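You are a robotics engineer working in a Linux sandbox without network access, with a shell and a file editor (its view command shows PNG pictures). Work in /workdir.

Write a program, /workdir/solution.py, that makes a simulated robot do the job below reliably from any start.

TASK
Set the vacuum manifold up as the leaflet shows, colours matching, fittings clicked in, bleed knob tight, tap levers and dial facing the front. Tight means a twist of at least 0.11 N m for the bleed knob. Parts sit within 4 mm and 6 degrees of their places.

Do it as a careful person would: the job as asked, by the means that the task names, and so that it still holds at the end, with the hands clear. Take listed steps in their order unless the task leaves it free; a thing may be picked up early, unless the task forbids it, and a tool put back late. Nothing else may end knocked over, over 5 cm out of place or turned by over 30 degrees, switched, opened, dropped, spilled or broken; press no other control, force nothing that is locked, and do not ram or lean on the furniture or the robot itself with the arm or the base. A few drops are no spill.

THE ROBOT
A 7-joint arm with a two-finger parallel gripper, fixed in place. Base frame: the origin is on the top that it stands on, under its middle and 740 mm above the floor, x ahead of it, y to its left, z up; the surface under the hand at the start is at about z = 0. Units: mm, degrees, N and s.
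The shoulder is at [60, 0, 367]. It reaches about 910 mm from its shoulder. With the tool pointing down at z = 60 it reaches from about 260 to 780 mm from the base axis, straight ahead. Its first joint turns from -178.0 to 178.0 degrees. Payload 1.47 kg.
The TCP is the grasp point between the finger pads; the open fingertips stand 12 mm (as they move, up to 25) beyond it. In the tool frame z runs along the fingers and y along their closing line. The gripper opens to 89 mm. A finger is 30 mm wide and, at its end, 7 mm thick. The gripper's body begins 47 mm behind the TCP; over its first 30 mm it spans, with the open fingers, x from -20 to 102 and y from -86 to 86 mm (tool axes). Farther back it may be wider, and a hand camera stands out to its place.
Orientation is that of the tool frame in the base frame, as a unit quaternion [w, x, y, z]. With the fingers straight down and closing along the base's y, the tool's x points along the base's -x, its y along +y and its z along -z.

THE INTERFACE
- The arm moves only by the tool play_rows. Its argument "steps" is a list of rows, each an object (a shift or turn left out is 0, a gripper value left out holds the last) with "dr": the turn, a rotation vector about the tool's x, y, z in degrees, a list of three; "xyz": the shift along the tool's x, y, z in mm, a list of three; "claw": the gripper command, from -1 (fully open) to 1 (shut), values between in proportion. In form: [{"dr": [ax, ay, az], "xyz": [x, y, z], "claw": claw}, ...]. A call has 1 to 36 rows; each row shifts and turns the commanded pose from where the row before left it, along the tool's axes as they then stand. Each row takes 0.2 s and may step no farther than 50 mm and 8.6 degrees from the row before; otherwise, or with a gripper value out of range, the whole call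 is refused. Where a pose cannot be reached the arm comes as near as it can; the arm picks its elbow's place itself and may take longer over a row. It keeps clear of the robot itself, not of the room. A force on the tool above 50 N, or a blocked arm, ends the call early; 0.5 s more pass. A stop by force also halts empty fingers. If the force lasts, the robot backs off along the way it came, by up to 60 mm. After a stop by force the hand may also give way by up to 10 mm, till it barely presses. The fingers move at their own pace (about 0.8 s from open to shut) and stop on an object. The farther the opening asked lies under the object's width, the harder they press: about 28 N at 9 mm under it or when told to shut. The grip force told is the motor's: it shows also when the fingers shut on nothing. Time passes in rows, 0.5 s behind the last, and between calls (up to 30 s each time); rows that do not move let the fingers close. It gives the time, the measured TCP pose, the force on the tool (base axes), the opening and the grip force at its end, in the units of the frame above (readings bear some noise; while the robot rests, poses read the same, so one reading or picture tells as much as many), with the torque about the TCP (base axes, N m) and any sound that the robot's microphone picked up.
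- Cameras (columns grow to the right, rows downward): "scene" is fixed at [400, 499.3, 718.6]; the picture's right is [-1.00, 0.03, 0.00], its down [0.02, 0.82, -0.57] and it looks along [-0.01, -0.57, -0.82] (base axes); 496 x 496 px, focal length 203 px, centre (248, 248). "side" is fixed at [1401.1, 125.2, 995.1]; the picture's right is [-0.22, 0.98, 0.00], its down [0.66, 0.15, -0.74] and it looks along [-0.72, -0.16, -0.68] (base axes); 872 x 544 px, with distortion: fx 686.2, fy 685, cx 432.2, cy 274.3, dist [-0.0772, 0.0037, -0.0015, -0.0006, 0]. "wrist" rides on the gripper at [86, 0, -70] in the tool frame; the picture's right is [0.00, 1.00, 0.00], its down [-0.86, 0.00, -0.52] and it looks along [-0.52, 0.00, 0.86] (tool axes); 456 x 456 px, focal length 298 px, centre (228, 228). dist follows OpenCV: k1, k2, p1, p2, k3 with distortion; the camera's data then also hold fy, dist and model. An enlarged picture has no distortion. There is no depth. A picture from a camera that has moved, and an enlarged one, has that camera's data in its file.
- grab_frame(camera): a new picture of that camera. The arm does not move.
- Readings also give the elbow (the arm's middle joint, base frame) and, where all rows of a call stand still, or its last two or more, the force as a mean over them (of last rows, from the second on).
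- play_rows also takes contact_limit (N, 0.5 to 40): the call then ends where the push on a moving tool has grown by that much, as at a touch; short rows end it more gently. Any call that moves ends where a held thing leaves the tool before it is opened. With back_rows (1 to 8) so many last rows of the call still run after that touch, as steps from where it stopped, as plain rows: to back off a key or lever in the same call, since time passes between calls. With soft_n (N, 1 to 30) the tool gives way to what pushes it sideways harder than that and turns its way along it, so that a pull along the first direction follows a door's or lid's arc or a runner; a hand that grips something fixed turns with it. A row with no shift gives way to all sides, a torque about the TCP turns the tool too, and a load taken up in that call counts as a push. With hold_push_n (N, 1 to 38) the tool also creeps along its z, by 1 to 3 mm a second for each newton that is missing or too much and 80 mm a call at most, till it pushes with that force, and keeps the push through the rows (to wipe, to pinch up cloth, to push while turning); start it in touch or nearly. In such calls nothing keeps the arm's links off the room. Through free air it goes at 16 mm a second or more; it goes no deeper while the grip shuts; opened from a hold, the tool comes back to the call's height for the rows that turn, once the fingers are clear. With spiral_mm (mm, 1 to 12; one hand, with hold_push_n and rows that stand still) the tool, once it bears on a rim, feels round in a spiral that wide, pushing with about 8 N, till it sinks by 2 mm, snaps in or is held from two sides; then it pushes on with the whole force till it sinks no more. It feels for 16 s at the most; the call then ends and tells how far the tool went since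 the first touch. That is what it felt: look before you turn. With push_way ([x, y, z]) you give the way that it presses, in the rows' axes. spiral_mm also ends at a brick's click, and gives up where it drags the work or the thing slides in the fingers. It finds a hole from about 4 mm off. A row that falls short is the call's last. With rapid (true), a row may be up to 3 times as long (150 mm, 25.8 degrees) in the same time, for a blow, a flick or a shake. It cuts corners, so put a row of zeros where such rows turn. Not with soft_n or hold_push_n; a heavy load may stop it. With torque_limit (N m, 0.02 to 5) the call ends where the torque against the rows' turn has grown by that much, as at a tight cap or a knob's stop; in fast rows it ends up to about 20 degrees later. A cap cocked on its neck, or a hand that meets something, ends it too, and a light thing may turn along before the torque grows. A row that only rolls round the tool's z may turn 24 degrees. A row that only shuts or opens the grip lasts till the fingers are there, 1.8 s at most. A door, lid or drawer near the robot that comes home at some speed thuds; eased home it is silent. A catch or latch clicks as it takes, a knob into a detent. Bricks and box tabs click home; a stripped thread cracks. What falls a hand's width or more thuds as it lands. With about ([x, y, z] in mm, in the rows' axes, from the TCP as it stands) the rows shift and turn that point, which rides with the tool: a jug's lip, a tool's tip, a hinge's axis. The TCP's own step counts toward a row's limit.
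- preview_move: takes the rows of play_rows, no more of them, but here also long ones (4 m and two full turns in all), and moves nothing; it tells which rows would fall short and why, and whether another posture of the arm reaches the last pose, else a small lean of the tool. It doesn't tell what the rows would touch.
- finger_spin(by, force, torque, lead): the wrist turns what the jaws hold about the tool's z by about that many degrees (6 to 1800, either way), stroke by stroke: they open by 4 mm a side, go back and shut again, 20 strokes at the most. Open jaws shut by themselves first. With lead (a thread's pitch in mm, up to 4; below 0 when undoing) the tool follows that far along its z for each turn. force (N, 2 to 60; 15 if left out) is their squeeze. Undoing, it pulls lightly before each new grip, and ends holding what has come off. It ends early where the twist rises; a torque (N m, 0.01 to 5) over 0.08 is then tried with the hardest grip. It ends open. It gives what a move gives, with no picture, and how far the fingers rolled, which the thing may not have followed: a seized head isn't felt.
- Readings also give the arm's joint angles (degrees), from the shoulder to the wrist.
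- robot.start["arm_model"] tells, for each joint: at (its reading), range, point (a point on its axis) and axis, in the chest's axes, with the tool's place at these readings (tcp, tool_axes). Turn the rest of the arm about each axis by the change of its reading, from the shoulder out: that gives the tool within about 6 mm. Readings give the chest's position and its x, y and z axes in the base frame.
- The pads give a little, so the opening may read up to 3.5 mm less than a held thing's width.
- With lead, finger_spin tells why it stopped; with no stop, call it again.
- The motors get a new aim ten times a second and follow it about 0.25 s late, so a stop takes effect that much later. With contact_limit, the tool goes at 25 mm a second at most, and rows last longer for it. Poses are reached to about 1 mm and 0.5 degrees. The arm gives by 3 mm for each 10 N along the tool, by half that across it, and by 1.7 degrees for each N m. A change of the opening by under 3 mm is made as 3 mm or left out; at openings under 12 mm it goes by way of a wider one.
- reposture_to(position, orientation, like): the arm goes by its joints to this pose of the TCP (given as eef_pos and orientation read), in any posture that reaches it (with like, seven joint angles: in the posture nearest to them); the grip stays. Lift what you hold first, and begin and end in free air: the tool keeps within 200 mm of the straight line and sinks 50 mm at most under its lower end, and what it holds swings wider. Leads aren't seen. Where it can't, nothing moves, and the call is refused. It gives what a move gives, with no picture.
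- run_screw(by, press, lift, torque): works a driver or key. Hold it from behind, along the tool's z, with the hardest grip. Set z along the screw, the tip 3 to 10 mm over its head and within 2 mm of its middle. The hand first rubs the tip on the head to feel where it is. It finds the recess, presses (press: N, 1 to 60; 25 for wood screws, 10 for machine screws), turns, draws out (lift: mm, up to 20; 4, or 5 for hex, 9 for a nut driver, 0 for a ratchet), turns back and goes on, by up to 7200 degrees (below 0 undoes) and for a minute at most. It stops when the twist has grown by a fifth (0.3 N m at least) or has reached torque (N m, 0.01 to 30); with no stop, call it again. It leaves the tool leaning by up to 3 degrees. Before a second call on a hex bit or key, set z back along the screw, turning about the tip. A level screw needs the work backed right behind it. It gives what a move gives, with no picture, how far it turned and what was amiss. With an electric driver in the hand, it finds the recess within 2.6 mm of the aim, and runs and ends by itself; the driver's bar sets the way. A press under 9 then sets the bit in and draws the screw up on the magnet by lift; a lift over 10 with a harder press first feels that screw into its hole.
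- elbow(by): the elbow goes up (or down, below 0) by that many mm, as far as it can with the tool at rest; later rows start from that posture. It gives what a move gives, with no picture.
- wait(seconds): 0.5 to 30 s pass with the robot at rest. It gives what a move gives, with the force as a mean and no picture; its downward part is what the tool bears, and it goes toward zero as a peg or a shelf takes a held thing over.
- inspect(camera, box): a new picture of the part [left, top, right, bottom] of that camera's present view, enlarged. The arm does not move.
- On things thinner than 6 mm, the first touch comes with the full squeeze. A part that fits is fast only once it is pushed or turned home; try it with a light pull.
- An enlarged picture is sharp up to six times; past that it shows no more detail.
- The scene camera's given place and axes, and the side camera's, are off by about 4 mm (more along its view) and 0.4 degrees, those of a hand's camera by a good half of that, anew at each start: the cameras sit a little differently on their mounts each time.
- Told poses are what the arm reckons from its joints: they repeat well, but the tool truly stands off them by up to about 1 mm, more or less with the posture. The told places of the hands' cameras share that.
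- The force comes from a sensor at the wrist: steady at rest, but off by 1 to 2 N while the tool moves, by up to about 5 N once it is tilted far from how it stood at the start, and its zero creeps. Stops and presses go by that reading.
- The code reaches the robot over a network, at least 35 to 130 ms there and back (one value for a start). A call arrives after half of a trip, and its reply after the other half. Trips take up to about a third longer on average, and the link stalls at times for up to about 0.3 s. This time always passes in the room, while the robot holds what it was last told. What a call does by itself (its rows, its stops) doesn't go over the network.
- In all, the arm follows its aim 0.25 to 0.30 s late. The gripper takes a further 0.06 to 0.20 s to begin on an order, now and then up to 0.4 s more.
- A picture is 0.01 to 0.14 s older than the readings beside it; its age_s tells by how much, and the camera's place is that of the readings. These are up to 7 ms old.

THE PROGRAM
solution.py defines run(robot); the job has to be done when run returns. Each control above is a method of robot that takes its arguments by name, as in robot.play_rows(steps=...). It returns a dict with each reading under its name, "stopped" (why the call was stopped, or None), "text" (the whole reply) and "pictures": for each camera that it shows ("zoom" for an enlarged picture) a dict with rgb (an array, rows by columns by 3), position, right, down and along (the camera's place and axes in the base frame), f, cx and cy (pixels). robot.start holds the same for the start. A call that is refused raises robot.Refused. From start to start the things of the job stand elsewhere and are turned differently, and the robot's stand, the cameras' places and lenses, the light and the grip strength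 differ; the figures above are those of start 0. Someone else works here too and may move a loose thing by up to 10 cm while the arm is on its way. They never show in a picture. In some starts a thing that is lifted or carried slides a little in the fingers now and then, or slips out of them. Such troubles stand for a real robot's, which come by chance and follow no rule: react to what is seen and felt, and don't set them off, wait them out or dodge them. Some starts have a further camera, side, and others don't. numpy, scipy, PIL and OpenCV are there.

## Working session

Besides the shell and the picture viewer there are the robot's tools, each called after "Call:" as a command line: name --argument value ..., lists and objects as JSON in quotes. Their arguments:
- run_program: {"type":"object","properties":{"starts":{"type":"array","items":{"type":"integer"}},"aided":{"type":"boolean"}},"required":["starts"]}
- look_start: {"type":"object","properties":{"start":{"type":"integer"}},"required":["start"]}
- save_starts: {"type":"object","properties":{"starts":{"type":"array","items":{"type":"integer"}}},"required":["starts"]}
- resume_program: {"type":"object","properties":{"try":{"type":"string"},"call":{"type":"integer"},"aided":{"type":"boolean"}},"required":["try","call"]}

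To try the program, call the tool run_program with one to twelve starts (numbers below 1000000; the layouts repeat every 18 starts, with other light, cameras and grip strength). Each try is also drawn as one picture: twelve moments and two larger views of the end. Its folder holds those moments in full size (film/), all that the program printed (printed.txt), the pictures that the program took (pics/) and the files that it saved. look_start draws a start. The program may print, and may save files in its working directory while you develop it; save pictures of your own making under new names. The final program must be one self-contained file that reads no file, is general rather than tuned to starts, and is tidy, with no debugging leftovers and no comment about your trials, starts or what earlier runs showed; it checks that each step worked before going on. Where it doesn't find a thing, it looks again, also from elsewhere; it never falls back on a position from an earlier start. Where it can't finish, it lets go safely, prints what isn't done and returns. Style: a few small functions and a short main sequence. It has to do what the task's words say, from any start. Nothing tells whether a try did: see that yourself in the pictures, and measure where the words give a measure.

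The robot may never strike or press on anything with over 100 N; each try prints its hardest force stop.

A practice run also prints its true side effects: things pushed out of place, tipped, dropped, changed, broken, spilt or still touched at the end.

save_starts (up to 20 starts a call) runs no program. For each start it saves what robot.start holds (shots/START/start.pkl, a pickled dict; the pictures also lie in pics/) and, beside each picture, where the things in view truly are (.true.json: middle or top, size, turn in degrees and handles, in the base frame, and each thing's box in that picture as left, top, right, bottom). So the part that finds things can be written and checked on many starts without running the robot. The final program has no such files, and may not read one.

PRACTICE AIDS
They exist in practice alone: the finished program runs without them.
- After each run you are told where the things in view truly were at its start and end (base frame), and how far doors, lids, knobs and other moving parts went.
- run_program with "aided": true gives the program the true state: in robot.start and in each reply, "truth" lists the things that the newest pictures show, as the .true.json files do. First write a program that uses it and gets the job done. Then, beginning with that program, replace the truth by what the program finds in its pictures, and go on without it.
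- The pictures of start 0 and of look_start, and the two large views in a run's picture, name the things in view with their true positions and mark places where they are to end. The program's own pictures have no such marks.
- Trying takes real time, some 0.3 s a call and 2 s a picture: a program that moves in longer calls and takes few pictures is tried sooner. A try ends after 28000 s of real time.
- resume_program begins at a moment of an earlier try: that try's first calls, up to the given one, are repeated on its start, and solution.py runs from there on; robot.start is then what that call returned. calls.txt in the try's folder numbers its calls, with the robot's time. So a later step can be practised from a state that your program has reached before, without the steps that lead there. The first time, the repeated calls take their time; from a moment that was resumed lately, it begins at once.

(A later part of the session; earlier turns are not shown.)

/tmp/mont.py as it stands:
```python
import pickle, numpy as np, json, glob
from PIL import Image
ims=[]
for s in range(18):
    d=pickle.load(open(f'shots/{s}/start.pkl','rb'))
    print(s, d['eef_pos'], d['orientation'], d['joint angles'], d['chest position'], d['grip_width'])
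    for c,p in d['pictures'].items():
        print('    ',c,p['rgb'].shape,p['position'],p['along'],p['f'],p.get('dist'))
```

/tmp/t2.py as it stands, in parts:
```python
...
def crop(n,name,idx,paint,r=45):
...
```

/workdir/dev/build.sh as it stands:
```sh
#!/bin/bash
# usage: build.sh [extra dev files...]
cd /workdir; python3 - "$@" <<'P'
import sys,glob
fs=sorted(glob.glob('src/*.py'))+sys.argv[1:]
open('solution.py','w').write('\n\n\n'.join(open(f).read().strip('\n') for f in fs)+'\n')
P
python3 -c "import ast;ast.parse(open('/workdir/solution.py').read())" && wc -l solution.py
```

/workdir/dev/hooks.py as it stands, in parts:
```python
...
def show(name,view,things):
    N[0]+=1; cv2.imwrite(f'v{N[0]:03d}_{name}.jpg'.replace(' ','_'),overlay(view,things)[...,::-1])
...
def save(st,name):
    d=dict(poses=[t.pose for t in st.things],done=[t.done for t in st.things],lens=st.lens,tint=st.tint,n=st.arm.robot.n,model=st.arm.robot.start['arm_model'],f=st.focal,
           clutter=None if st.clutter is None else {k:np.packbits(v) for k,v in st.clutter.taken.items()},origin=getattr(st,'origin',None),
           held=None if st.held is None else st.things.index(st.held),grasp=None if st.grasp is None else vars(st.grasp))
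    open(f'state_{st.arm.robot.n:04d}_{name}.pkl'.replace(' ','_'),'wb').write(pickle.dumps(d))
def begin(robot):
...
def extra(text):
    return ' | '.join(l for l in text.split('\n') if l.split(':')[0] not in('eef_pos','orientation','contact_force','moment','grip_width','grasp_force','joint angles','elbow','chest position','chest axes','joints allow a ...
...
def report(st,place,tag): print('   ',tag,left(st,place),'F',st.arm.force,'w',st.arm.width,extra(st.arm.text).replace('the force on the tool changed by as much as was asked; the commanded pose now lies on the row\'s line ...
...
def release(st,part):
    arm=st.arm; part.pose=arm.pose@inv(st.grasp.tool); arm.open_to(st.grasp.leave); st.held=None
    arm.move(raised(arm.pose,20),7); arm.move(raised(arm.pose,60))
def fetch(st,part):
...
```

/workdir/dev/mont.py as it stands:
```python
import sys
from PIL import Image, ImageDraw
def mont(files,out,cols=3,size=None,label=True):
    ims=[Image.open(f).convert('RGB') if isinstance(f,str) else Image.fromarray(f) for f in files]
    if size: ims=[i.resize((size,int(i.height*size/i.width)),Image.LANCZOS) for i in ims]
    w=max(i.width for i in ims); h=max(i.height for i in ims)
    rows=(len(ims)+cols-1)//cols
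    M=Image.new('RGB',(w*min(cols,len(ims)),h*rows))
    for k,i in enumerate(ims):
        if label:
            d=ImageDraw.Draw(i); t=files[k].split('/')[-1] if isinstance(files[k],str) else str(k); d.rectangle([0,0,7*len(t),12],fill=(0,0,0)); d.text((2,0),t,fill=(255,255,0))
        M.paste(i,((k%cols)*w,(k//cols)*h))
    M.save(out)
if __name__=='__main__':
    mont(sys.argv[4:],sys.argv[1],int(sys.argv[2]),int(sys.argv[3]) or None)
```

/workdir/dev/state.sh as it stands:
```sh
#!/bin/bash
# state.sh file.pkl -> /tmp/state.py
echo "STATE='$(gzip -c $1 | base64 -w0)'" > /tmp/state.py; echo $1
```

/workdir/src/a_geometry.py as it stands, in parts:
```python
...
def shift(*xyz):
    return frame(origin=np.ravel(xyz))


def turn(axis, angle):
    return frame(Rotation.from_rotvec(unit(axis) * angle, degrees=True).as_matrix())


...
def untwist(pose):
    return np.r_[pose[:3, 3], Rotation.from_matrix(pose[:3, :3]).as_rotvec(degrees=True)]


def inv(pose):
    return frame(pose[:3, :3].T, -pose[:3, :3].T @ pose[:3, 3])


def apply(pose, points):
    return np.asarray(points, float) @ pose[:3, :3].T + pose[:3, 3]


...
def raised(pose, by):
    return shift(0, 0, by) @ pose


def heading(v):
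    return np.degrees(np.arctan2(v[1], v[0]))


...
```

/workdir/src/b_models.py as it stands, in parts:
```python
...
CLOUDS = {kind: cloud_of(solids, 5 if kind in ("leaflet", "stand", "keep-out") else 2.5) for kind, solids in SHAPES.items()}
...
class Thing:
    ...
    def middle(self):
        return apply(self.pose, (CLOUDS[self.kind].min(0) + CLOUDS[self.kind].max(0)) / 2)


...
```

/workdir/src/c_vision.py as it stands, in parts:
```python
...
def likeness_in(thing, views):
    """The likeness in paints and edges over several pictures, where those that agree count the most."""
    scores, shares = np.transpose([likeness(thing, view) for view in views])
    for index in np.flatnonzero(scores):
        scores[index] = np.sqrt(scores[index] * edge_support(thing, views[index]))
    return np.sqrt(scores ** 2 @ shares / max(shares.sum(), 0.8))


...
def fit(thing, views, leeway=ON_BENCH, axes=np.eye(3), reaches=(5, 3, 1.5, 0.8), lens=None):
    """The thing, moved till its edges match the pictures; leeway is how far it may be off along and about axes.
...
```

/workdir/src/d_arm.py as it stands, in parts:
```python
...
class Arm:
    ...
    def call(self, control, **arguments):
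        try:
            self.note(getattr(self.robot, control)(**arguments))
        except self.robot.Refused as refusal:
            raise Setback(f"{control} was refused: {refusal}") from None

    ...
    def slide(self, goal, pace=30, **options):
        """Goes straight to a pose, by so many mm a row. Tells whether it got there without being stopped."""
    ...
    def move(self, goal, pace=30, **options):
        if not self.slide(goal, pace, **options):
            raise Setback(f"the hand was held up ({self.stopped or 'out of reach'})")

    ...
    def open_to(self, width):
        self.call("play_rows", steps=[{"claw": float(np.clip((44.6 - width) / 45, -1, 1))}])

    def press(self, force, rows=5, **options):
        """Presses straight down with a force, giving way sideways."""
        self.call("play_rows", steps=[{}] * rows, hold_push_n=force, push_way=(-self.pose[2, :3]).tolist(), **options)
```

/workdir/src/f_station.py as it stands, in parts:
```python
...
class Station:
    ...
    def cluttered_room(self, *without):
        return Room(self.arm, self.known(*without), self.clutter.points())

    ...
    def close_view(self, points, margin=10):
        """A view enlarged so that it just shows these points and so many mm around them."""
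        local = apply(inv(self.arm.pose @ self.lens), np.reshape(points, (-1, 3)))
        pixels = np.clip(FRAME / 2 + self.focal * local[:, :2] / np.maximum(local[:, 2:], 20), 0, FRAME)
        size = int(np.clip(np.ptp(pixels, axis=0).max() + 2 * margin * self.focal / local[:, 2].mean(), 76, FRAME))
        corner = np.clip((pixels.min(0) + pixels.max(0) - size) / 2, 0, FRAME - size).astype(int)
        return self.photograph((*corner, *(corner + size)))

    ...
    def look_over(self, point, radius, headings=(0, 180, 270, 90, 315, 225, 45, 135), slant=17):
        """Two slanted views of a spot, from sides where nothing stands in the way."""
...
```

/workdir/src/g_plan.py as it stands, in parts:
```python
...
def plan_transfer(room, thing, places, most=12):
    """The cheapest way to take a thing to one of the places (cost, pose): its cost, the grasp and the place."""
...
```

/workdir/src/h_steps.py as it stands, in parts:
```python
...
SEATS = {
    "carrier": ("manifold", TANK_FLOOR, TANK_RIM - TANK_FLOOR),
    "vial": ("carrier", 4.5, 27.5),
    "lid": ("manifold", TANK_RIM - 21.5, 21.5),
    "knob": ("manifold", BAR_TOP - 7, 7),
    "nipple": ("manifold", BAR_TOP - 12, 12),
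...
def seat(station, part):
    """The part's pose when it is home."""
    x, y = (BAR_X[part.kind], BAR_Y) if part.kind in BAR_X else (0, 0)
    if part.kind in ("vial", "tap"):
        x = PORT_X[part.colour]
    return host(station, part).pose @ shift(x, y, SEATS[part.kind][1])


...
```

View /workdir/runs/018_start0/film.png

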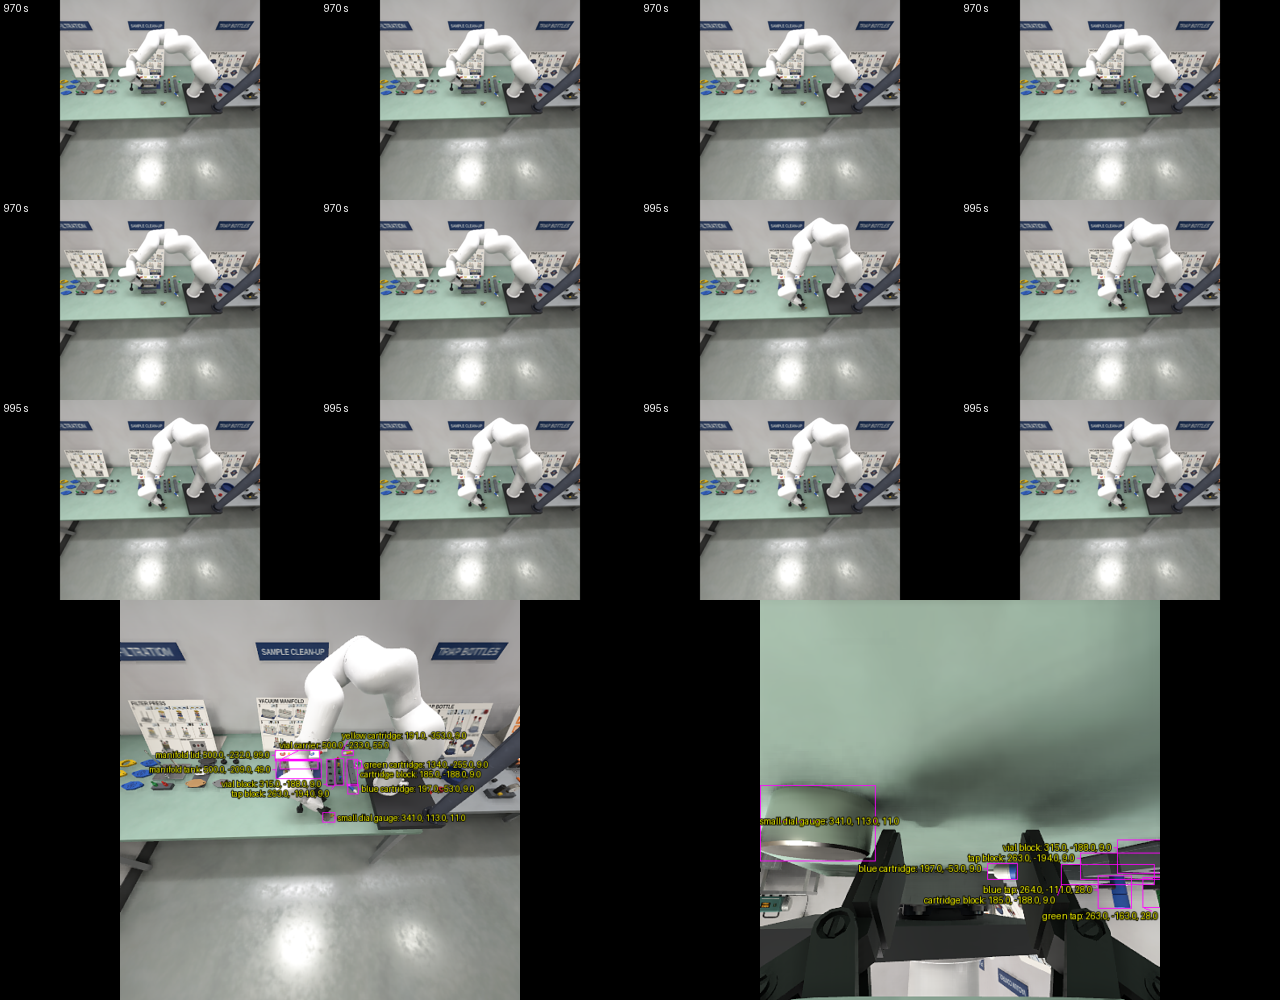

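```bash
cd /workdir
dev/state.sh runs/018_start0/state_*gauge.pkl
cat > /tmp/x.py <<'E'
def fetch2(st,part):
    for k in range(3):
        try: return fetch(st,part)
        except Setback as e:
            print('setback',e); st.held=None; st.arm.move(raised(st.arm.pose,70)); st.arm.open_to(88)
def run(robot):
    st=begin(robot); arm=st.arm
    part=st.part('gauge'); place=fetch2(st,part); print('place',untwist(inv(seat(st,part))@place))
    arm.slide(raised(place@st.grasp.tool,-3),2,contact_limit=4); report(st,place,'down')
    v=st.close_view(apply(place,CLOUDS[part.kind]),15); show('gauge',v,[])
    save(st,'gauge on')
    release(st,part); arm.open_to(88)
    views=st.look_over(part.middle(),50,(270,200,340),35)
    f=fit(part,views,(1,1,3,1,1,10)); print('seen',untwist(inv(seat(st,part))@f.pose),likeness_in(f,views)); part.pose=f.pose
    for v in views: show('gauge',v,[part,st.part('nipple'),st.part('knob')])
    save(st,'gauge loose')
    c,g,place=plan_transfer(st.cluttered_room(part),part,[(0,seat(st,part))]); print(c,g)
E
dev/build.sh dev/hooks.py /tmp/state.py /tmp/x.py
```

```text
runs/018_start0/state_0501_gauge.pkl
1263 solution.py
```

Call:
resume_program --try "018_start0" --call 501

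```text
start 0: the program ran to its end; ended at 1053 s after 56 calls; force stops 0; side effects: none; picture: runs/019_start0/film.png
truly, at the start (base frame, mm): vial carrier middle [770.0, -81.0, 38.0], turned -94.0 degrees; manifold lid middle [678.0, -222.0, 22.0], turned -88.0 degrees; red vial middle [441.0, -41.0, 30.0], turned -175.0 degrees; yellow vial middle [477.0, 23.0, 30.0], turned -148.0 degrees; green vial middle [98.0, -160.0, 30.0], turned 165.0 degrees; blue vial middle [317.0, -25.0, 30.0], turned -172.0 degrees; red tap middle [263.0, -267.0, 28.0], turned 180.0 degrees; red cartridge middle [378.0, -349.0, 9.0], turned 39.0 degrees; yellow tap middle [263.0, -215.0, 28.0], turned 180.0 degrees; yellow cartridge middle [191.0, -353.0, 9.0], turned 19.0 degrees; green tap middle [263.0, -163.0, 28.0], turned 180.0 degrees; green cartridge middle [134.0, -255.0, 9.0], turned -128.0 degrees; blue tap middle [264.0, -111.0, 28.0], turned 180.0 degrees; blue cartridge middle [197.0, -53.0, 9.0], turned 124.0 degrees; brass hose nipple middle [481.0, -308.0, 8.0], turned 115.0 degrees; small dial gauge middle [347.0, 54.0, 11.0], turned 104.0 degrees
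truly, at the end (base frame, mm): vial carrier middle [500.0, -233.0, 55.0], turned 0.0 degrees; manifold lid middle [500.0, -232.0, 99.0], turned 180.0 degrees; red vial middle [580.0, -233.0, 51.0], turned 73.0 degrees; yellow vial middle [536.0, -232.0, 51.0], turned 107.0 degrees; green vial middle [465.0, -233.0, 51.0], turned 155.0 degrees; blue vial middle [420.0, -233.0, 51.0], turned -127.0 degrees; red cartridge middle [378.0, -349.0, 9.0], turned 39.0 degrees; yellow cartridge middle [191.0, -353.0, 9.0], turned 19.0 degrees; green cartridge middle [134.0, -255.0, 9.0], turned -128.0 degrees; blue cartridge middle [197.0, -53.0, 9.0], turned 124.0 degrees; brass hose nipple middle [566.0, -167.0, 45.0], turned 30.0 degrees; small dial gauge middle [500.0, -167.0, 54.0], turned -30.0 degrees; bleed knob middle [434.0, -167.0, 41.0], turned -65.0 degrees; valve part block middle [500.0, -98.0, 9.0], turned -180.0 degrees; manifold tank middle [500.0, -209.0, 49.0], turned -180.0 degrees; vial block middle [315.0, -188.0, 9.0], turned 180.0 degrees
gauge cost 8.4 slants 38 52
setback the hand was held up (stopped in row 4: the force on the tool changed by as much as was asked; the commanded pose now lies on the row's line, as far along as the tool got)
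gauge cost 8.4 slants 38 52
      firm [-1.11 -0.24  0.18 -0.01 -0.01  0.02] support 0.25
      slid [ 0.3  -0.02  9.6  -3.06  0.05  0.24] support 0.27
place [  0.   0.   0.   0.   0. 150.]
    down [-0.63 -0.02  3.34] F [-1.2  0.8  0.3] w 40.0 t: 1046.6 | stopped in row 9: touch
seen [ -2.11   2.29   2.23   5.96  -1.19 155.35] 0.26818992504804806
0.1535909480604613 Grasp(tool=array([[ 0.  ,  1.  ,  0.  ,  0.  ],
       [ 0.99,  0.  , -0.14,  1.72],
       [-0.14,  0.  , -0.99, 54.16],
       [ 0.  ,  0.  ,  0.  ,  1.  ]]), width=40, wide=54, leave=50)
```

```bash
cd /workdir; ls runs/019_start0/; rm -f /tmp/m.png; python3 dev/mont.py /tmp/m.png 2 640 runs/019_start0/v*.jpg
```

```text
calls.txt
film
film.png
pics
printed.txt
solution.py
state_0549_gauge_over.pkl
state_0551_gauge_on.pkl
state_0557_gauge_loose.pkl
v001_gauge_held.jpg
v002_gauge.jpg
v003_gauge.jpg
```

View /tmp/m.png

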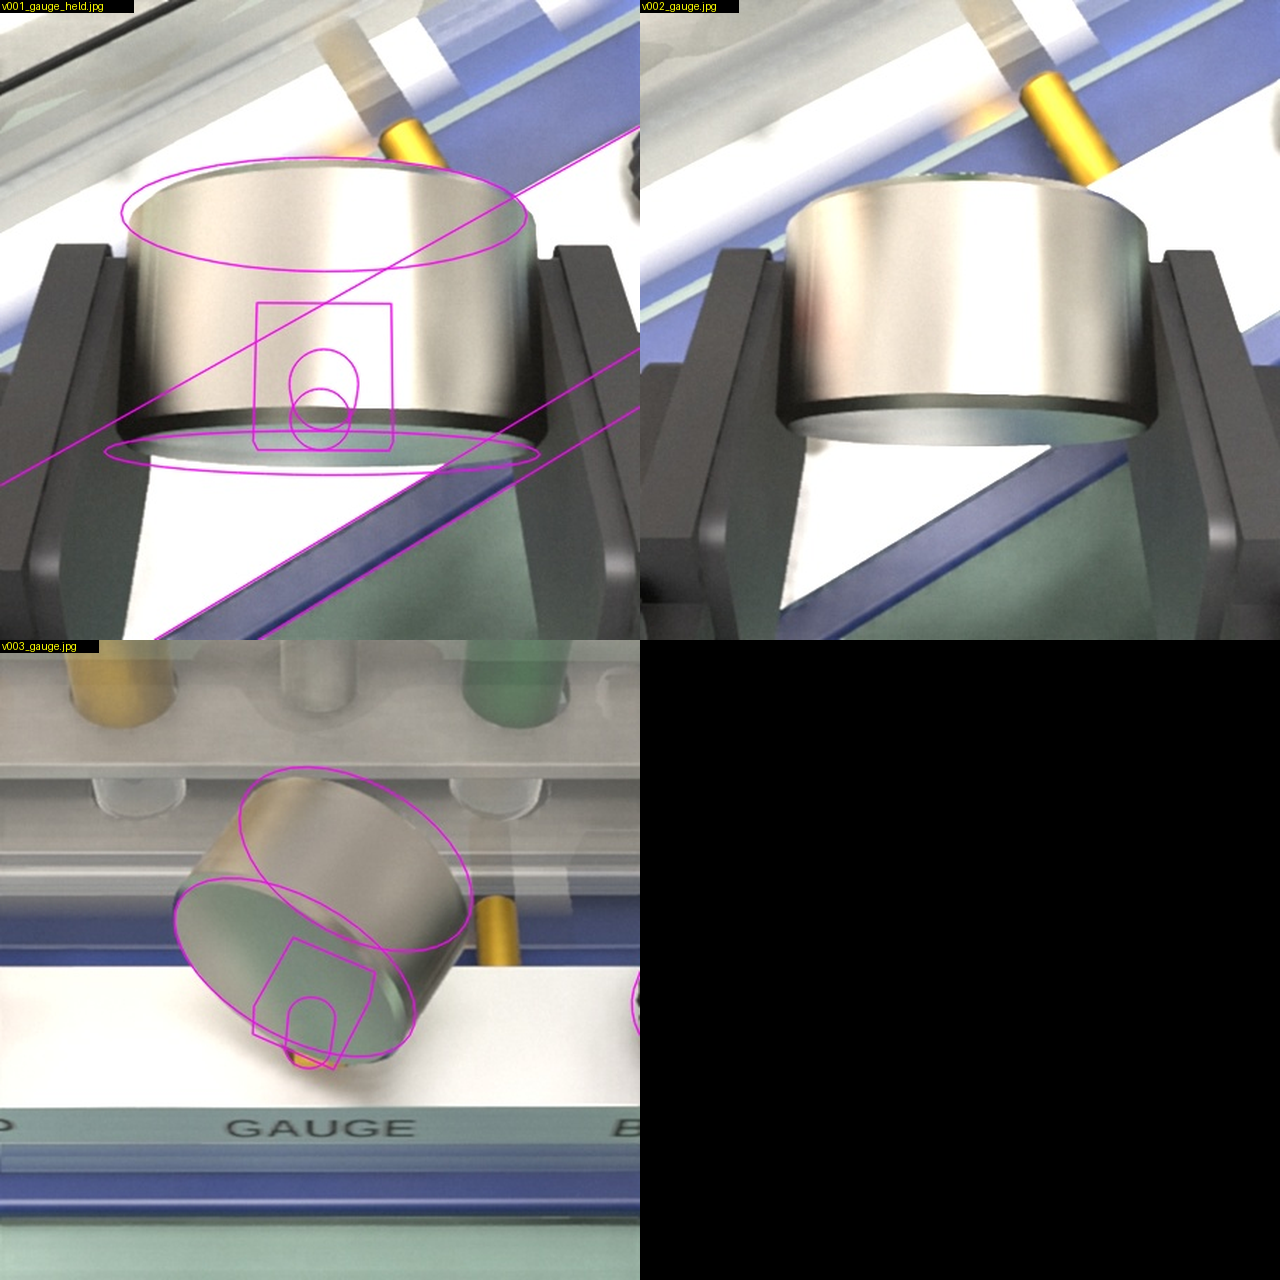

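```bash
cd /workdir; dev/state.sh runs/013_start0/state_0325_knob_over.pkl
cat > /tmp/x.py <<'E'
def run(robot):
    st=begin(robot); arm=st.arm
    part=st.held; place=seat(st,part)@turn(Z,heading((inv(seat(st,part))@arm.pose@inv(st.grasp.tool))[:3,0])); sunk=SEATS[part.kind][2]
    for off,sp in (((0,0),3),((2,0),3),((0,-2.5),4),((-2.5,2.5),5),((6,0),3)):
        goal=shift(*off,0)@place@st.grasp.tool
        arm.move(raised(goal,sunk+4),4)
        arm.slide(raised(goal,-3),2,contact_limit=4); report(st,place,f'{off} down')
        arm.press(8,spiral_mm=sp); report(st,place,'spiral'); print('      rot',untwist(inv(goal)@arm.pose)[3:])
        arm.press(1,5); arm.move(raised(arm.pose,14),4)
    print('      ',extra(arm.text))
E
dev/build.sh dev/hooks.py /tmp/state.py /tmp/x.py
```

```text
runs/013_start0/state_0325_knob_over.pkl
1256 solution.py
```

Call:
resume_program --try "013_start0" --call 325

```text
start 0: the program ran to its end; ended at 586 s after 25 calls; force stops 0; side effects: sm bleed is still touched; picture: runs/020_start0/film.png
truly, at the start (base frame, mm): vial carrier middle [770.0, -81.0, 38.0], turned -94.0 degrees; manifold lid middle [678.0, -222.0, 22.0], turned -88.0 degrees; red vial middle [441.0, -41.0, 30.0], turned -175.0 degrees; yellow vial middle [477.0, 23.0, 30.0], turned -148.0 degrees; green vial middle [98.0, -160.0, 30.0], turned 165.0 degrees; blue vial middle [317.0, -25.0, 30.0], turned -172.0 degrees; red tap middle [263.0, -267.0, 28.0], turned 180.0 degrees; red cartridge middle [378.0, -349.0, 9.0], turned 39.0 degrees; yellow tap middle [263.0, -215.0, 28.0], turned 180.0 degrees; yellow cartridge middle [191.0, -353.0, 9.0], turned 19.0 degrees; green tap middle [263.0, -163.0, 28.0], turned 180.0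 degrees; green cartridge middle [134.0, -255.0, 9.0], turned -128.0 degrees; blue tap middle [264.0, -111.0, 28.0], turned 180.0 degrees; blue cartridge middle [197.0, -53.0, 9.0], turned 124.0 degrees; brass hose nipple middle [481.0, -308.0, 8.0], turned 115.0 degrees; small dial gauge middle [347.0, 54.0, 11.0], turned 104.0 degrees
truly, at the end (base frame, mm): vial carrier middle [494.0, -237.0, 55.0], turned 3.0 degrees; manifold lid middle [493.0, -234.0, 99.0], turned -177.0 degrees; red vial middle [574.0, -233.0, 51.0], turned 75.0 degrees; yellow vial middle [530.0, -234.0, 51.0], turned 111.0 degrees; green vial middle [459.0, -238.0, 51.0], turned 158.0 degrees; blue vial middle [414.0, -241.0, 51.0], turned -124.0 degrees; red tap middle [263.0, -267.0, 28.0], turned 180.0 degrees; red cartridge middle [378.0, -349.0, 9.0], turned 39.0 degrees; yellow tap middle [263.0, -215.0, 28.0], turned 180.0 degrees; yellow cartridge middle [191.0, -353.0, 9.0], turned 19.0 degrees; green tap middle [263.0, -163.0, 28.0], turned 180.0 degrees; green cartridge middle [134.0, -255.0, 9.0], turned -128.0 degrees; blue tap middle [264.0, -111.0, 28.0], turned 180.0 degrees; blue cartridge middle [197.0, -53.0, 9.0], turned 124.0 degrees; brass hose nipple middle [481.0, -308.0, 8.0], turned 115.0 degrees; small dial gauge middle [347.0, 54.0, 11.0], turned 104.0 degrees
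    (0, 0) down [-0.7  -0.24  5.47] F [0.3 0.2 0.1] w 28.0 t: 471.3 | stopped in row 4: touch
    spiral [-1.2  -0.4   4.97] F [1.5 2.2 8.3] w 27.6 t: 488.6 | mean force: [-0.22, -0.22, 7.47] | the tool went since the first touch: [-0.2, 0.2, -0.6]
      rot [-0.24  0.52  1.22]
    (2, 0) down [-1.17 -0.35  4.97] F [-2.2  1.7  1.8] w 27.6 t: 494.5 | stopped in row 5: touch
    spiral [-1.47 -0.3   4.48] F [0.9 0.8 8.1] w 27.6 t: 511.6 | mean force: [0.23, -1.0, 7.18] | the tool went since the first touch: [-0.5, 0.6, -0.5]
      rot [-0.72 -0.13  0.57]
    (0, -2.5) down [2.39 1.98 4.67] F [-0.1 -0.4  0.2] w 27.6 t: 517.7 | stopped in row 6: touch
    spiral [-0.38 -0.65  3.27] F [-6.1 11.8 10.2] w 27.6 t: 534.8 | mean force: [-1.1, 0.37, 7.88] | the tool went since the first touch: [-0.9, 3.8, -1.4]
      rot [0.41 0.52 1.13]
    (-2.5, 2.5) down [-0.56 -3.43  3.67] F [ 0.  -0.1  0.3] w 27.6 t: 541.2 | stopped in row 6: touch
    spiral [ 3.81 -0.07  2.77] F [ 7.3 10.6  7.1] w 27.2 t: 558.3 | mean force: [-0.42, -0.2, 7.65] | the tool went since the first touch: [0.5, -5.3, -1.1]
      rot [-0.24 -0.13  0.81]
    (6, 0) down [-2.74  5.44  3.17] F [-0.4 -0.1  0.1] w 27.2 t: 565.1 | stopped in row 7: touch
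    spiral [-1.36  3.26  3.18] F [ 1.  -1.8  6.4] w 27.2 t: 582.4 | mean force: [-0.51, -0.24, 7.61] | the tool went since the first touch: [-3.5, 0.5, 0.0]
      rot [-0.48 -0.21  1.3 ]
       t: 585.5
```

```bash
cd /workdir; dev/state.sh runs/019_start0/state_0549_gauge_over.pkl; dev/build.sh dev/hooks.py /tmp/state.py /tmp/x.py
```

```text
runs/019_start0/state_0549_gauge_over.pkl
1256 solution.py
```

Call:
resume_program --try "019_start0" --call 549

```text
start 0: the program ran to its end; ended at 1117 s after 25 calls; force stops 0; side effects: sm gauge is still touched; picture: runs/021_start0/film.png
truly, at the start (base frame, mm): vial carrier middle [770.0, -81.0, 38.0], turned -94.0 degrees; manifold lid middle [678.0, -222.0, 22.0], turned -88.0 degrees; red vial middle [441.0, -41.0, 30.0], turned -175.0 degrees; yellow vial middle [477.0, 23.0, 30.0], turned -148.0 degrees; green vial middle [98.0, -160.0, 30.0], turned 165.0 degrees; blue vial middle [317.0, -25.0, 30.0], turned -172.0 degrees; red tap middle [263.0, -267.0, 28.0], turned 180.0 degrees; red cartridge middle [378.0, -349.0, 9.0], turned 39.0 degrees; yellow tap middle [263.0, -215.0, 28.0], turned 180.0 degrees; yellow cartridge middle [191.0, -353.0, 9.0], turned 19.0 degrees; green tap middle [263.0, -163.0, 28.0], turned 180.0 degrees; green cartridge middle [134.0, -255.0, 9.0], turned -128.0 degrees; blue tap middle [264.0, -111.0, 28.0], turned 180.0 degrees; blue cartridge middle [197.0, -53.0, 9.0], turned 124.0 degrees; brass hose nipple middle [481.0, -308.0, 8.0], turned 115.0 degrees; small dial gauge middle [347.0, 54.0, 11.0], turned 104.0 degrees
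truly, at the end (base frame, mm): vial carrier middle [500.0, -233.0, 55.0], turned 0.0 degrees; manifold lid middle [500.0, -232.0, 99.0], turned 180.0 degrees; red vial middle [580.0, -233.0, 51.0], turned 73.0 degrees; yellow vial middle [536.0, -232.0, 51.0], turned 107.0 degrees; green vial middle [465.0, -233.0, 51.0], turned 155.0 degrees; blue vial middle [420.0, -233.0, 51.0], turned -127.0 degrees; red tap middle [263.0, -267.0, 28.0], turned 180.0 degrees; red cartridge middle [378.0, -349.0, 9.0], turned 39.0 degrees; yellow tap middle [263.0, -215.0, 28.0], turned 180.0 degrees; yellow cartridge middle [191.0, -353.0, 9.0], turned 19.0 degrees; green cartridge middle [134.0, -255.0, 9.0], turned -128.0 degrees; blue cartridge middle [197.0, -53.0, 9.0], turned 124.0 degrees; brass hose nipple middle [566.0, -167.0, 45.0], turned 30.0 degrees; small dial gauge middle [503.0, -167.0, 79.0], turned -30.0 degrees; bleed knob middle [434.0, -167.0, 41.0], turned -65.0 degrees; manifold tank middle [500.0, -209.0, 49.0], turned -180.0 degrees
    (0, 0) down [-0.41 -0.1   3.36] F [-1.6  0.9  0.3] w 40.0 t: 1047.2 | stopped in row 8: touch
    spiral [-0.64 -0.03  3.55] F [-0.6  0.3  0.2] w 40.0 t: 1054.3 | mean force: [-1.98, 1.25, 6.72] | the tool went since the first touch: [-0.7, 0.4, 0.4] | stopped in row 5: it sank and bears again, or is held from two sides; the commanded pose is now the measured one
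      rot [-1.01 -0.2   2.57]
    (2, 0) down [ 1.88  0.84 13.27] F [-0.8  0.7  0.1] w 40.0 t: 1059.8 | stopped in row 3: touch
    spiral [-1.06  0.1   3.35] F [-1.1  0.8  1.4] w 40.0 t: 1067.2 | mean force: [-0.75, 0.65, 6.32] | the tool went since the first touch: [-3.3, 1.4, -9.9] | stopped in row 5: it sank and bears again, or is held from two sides; the commanded pose is now the measured one
      rot [-0.07  0.93 -0.09]
    (0, -2.5) down [ 1.87 -2.72 13.11] F [-0.8  0.9  0.3] w 40.0 t: 1072.8 | stopped in row 4: touch
    spiral [-0.8   0.84  3.66] F [-1.3  0.3  1.5] w 40.0 t: 1081.3 | mean force: [-1.69, 0.72, 6.38] | the tool went since the first touch: [0.0, 4.6, -9.7] | stopped in row 5: it sank and bears again, or is held from two sides; the commanded pose is now the measured one
      rot [-1.94  0.91  1.06]
    (-2.5, 2.5) down [-2.39  1.02 12.57] F [-1.   0.7  0.1] w 40.0 t: 1086.9 | stopped in row 4: touch
    spiral [-0.77  0.59  3.27] F [-1.2  0.7  2. ] w 40.0 t: 1090.5 | mean force: [-0.83, 0.87, 4.81] | the tool went since the first touch: [1.5, -0.8, -9.4] | stopped in row 5: it sank and bears again, or is held from two sides; the commanded pose is now the measured one
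      rot [-0.07  0.42  0.22]
    (6, 0) down [ 5.58  3.19 12.58] F [-0.8  0.8  0.1] w 40.0 t: 1096.2 | stopped in row 4: touch
    spiral [ 3.54  1.4  12.36] F [ 0.3 -0.4  5.4] w 40.0 t: 1113.5 | mean force: [-0.88, 0.77, 6.95] | the tool went since the first touch: [-3.3, 0.0, -0.4]
      rot [-0.38  0.38  0.63]
       t: 1116.6
```

```bash
cd /workdir
dev/state.sh runs/013_start0/state_0325_knob_over.pkl
cat > /tmp/x.py <<'E'
def run(robot):
    st=begin(robot); arm=st.arm
    part=st.held; place=seat(st,part)@turn(Z,heading((inv(seat(st,part))@arm.pose@inv(st.grasp.tool))[:3,0])); sunk=SEATS[part.kind][2]
    L=lambda: ((arm.pose@inv(st.grasp.tool))[:3,3]-place[:3,3])
    for off in ((0,0),(1,0),(2,0),(3,0),(-1,0),(-2,0),(-3,0),(0,1),(0,2),(0,3),(0,-1),(0,-2),(0,-3)):
        goal=shift(*off,0)@place@st.grasp.tool
        arm.move(raised(goal,sunk+3),4); arm.move(raised(goal,sunk+3),4)
        arm.slide(raised(goal,-3),1,contact_limit=4); print(off,L(),arm.force,end=' ')
        p=arm.pose.copy()
        for d in (3,-3):
            ok=arm.slide(shift(d,0,0)@p,.7,contact_limit=3); print('free' if ok else 'held',L()[0].round(1),end=' ')
        print()
        arm.move(raised(arm.pose,5),4)
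    for off in ((2.5,0),(-2,-2.5)):
        goal=shift(*off,0)@place@st.grasp.tool
        arm.move(raised(goal,sunk+3),4); arm.move(raised(goal,sunk+3),4)
        arm.slide(raised(goal,-3),1,contact_limit=4); print(off,L())
        a=np.sqrt(np.arange(37))*2.6; P=np.c_[np.cos(a),np.sin(a),0*a]*a[:,None]*.25
        try: arm.call('play_rows',steps=[{'xyz':(d@arm.pose[:3,:3]).tolist()} for d in np.diff(P,axis=0)],hold_push_n=3,contact_limit=5,push_way=(-arm.pose[2,:3]).tolist()); print('   ',L(),arm.force,extra(arm.text))
        except Setback as e: print(e)
        arm.move(raised(arm.pose,5),4)
E
dev/build.sh dev/hooks.py /tmp/state.py /tmp/x.py
```

```text
runs/013_start0/state_0325_knob_over.pkl
1267 solution.py
```

Call:
resume_program --try "013_start0" --call 325

```text
start 0: the program crashed; ended at 531 s after 49 calls; force stops 1, the hardest at 50 N; side effects: sm bleed is still touched; picture: runs/022_start0/film.png
truly, at the start (base frame, mm): vial carrier middle [770.0, -81.0, 38.0], turned -94.0 degrees; manifold lid middle [678.0, -222.0, 22.0], turned -88.0 degrees; red vial middle [441.0, -41.0, 30.0], turned -175.0 degrees; yellow vial middle [477.0, 23.0, 30.0], turned -148.0 degrees; green vial middle [98.0, -160.0, 30.0], turned 165.0 degrees; blue vial middle [317.0, -25.0, 30.0], turned -172.0 degrees; red tap middle [263.0, -267.0, 28.0], turned 180.0 degrees; red cartridge middle [378.0, -349.0, 9.0], turned 39.0 degrees; yellow tap middle [263.0, -215.0, 28.0], turned 180.0 degrees; yellow cartridge middle [191.0, -353.0, 9.0], turned 19.0 degrees; green tap middle [263.0, -163.0, 28.0], turned 180.0 degrees; green cartridge middle [134.0, -255.0, 9.0], turned -128.0 degrees; blue tap middle [264.0, -111.0, 28.0],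 turned 180.0 degrees; blue cartridge middle [197.0, -53.0, 9.0], turned 124.0 degrees; brass hose nipple middle [481.0, -308.0, 8.0], turned 115.0 degrees; small dial gauge middle [347.0, 54.0, 11.0], turned 104.0 degrees
truly, at the end (base frame, mm): vial carrier middle [499.0, -230.0, 55.0], turned 0.0 degrees; manifold lid middle [499.0, -231.0, 99.0], turned -180.0 degrees; red vial middle [579.0, -231.0, 51.0], turned 72.0 degrees; yellow vial middle [535.0, -230.0, 51.0], turned 107.0 degrees; green vial middle [464.0, -231.0, 51.0], turned 156.0 degrees; blue vial middle [419.0, -231.0, 51.0], turned -126.0 degrees; red cartridge middle [378.0, -349.0, 9.0], turned 39.0 degrees; yellow cartridge middle [191.0, -353.0, 9.0], turned 19.0 degrees; green tap middle [263.0, -163.0, 28.0], turned 180.0 degrees; green cartridge middle [134.0, -255.0, 9.0], turned -128.0 degrees; blue cartridge middle [197.0, -53.0, 9.0], turned 124.0 degrees; brass hose nipple middle [481.0, -308.0, 8.0], turned 115.0 degrees; small dial gauge middle [347.0, 54.0, 11.0], turned 104.0 degrees; bleed knob middle [433.0, -166.0, 48.0], turned 42.0 degrees; manifold tank middle [499.0, -207.0, 49.0], turned -180.0 degrees; valve part block middle [500.0, -98.0, 9.0], turned -180.0 degrees
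(0, 0) [0.14 0.63 5.57] [ 0.7  0.3 -0.4] held 0.1 held 0.2 
(1, 0) [-0.18  1.74  7.07] [-0.1  2.2  0.8] held -0.2 held -0.2 
(2, 0) [2.49 0.19 7.27] [ 0.  -0.2  0.5] free 4.9 held 0.1 
(3, 0) [ 3.19 -0.01  7.27] [0.1 0.1 0.1] free 6.1 held 0.2 
(-1, 0) [-0.24 -0.66  8.18] [ 0.1 -0.4  0.5] held -0.3 held -0.3 
(-2, 0) [-1.81 -0.72  8.67] [ 0.5 -0.1  0.1] held -1.8 held -1.8 
(-3, 0) [-2.42 -0.12  8.77] [ 0.8 -0.3  0.3] held -2.4 held -2.5 
(0, 1) [0.34 0.93 9.17] [0.  0.  0.5] free 2.8 held -1.8 
Traceback (most recent call last):
  File "solution.py", line 1253, in run
    arm.move(raised(goal,sunk+3),4); arm.move(raised(goal,sunk+3),4)
    ~~~~~~~~^^^^^^^^^^^^^^^^^^^^^^^
  File "solution.py", line 671, in move
    raise Setback(f"the hand was held up ({self.stopped or 'out of reach'})")
<run_path>.Setback: the hand was held up (stopped in row 2: the force on the tool passed its limit at 50 N (the readings are from after the stop); the commanded pose is now the measured one)
```

```bash
cd /workdir; python3 -c "
from PIL import Image
im=Image.open('runs/022_start0/film.png'); print(im.size); im.crop((640,600,1280,1000)).resize((1120,700)).save('/tmp/m.png')"; tail -12 runs/022_start0/calls.txt
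```

```text
(1280, 1000)
363 515.9 s play_rows
364 517.3 s play_rows
365 518.7 s play_rows
366 520.3 s play_rows
367 521.3 s play_rows
368 522.4 s play_rows
369 523.2 s play_rows
370 524.5 s play_rows
371 526.2 s play_rows
372 528.4 s play_rows
373 529.5 s play_rows
374 530.9 s play_rows
```

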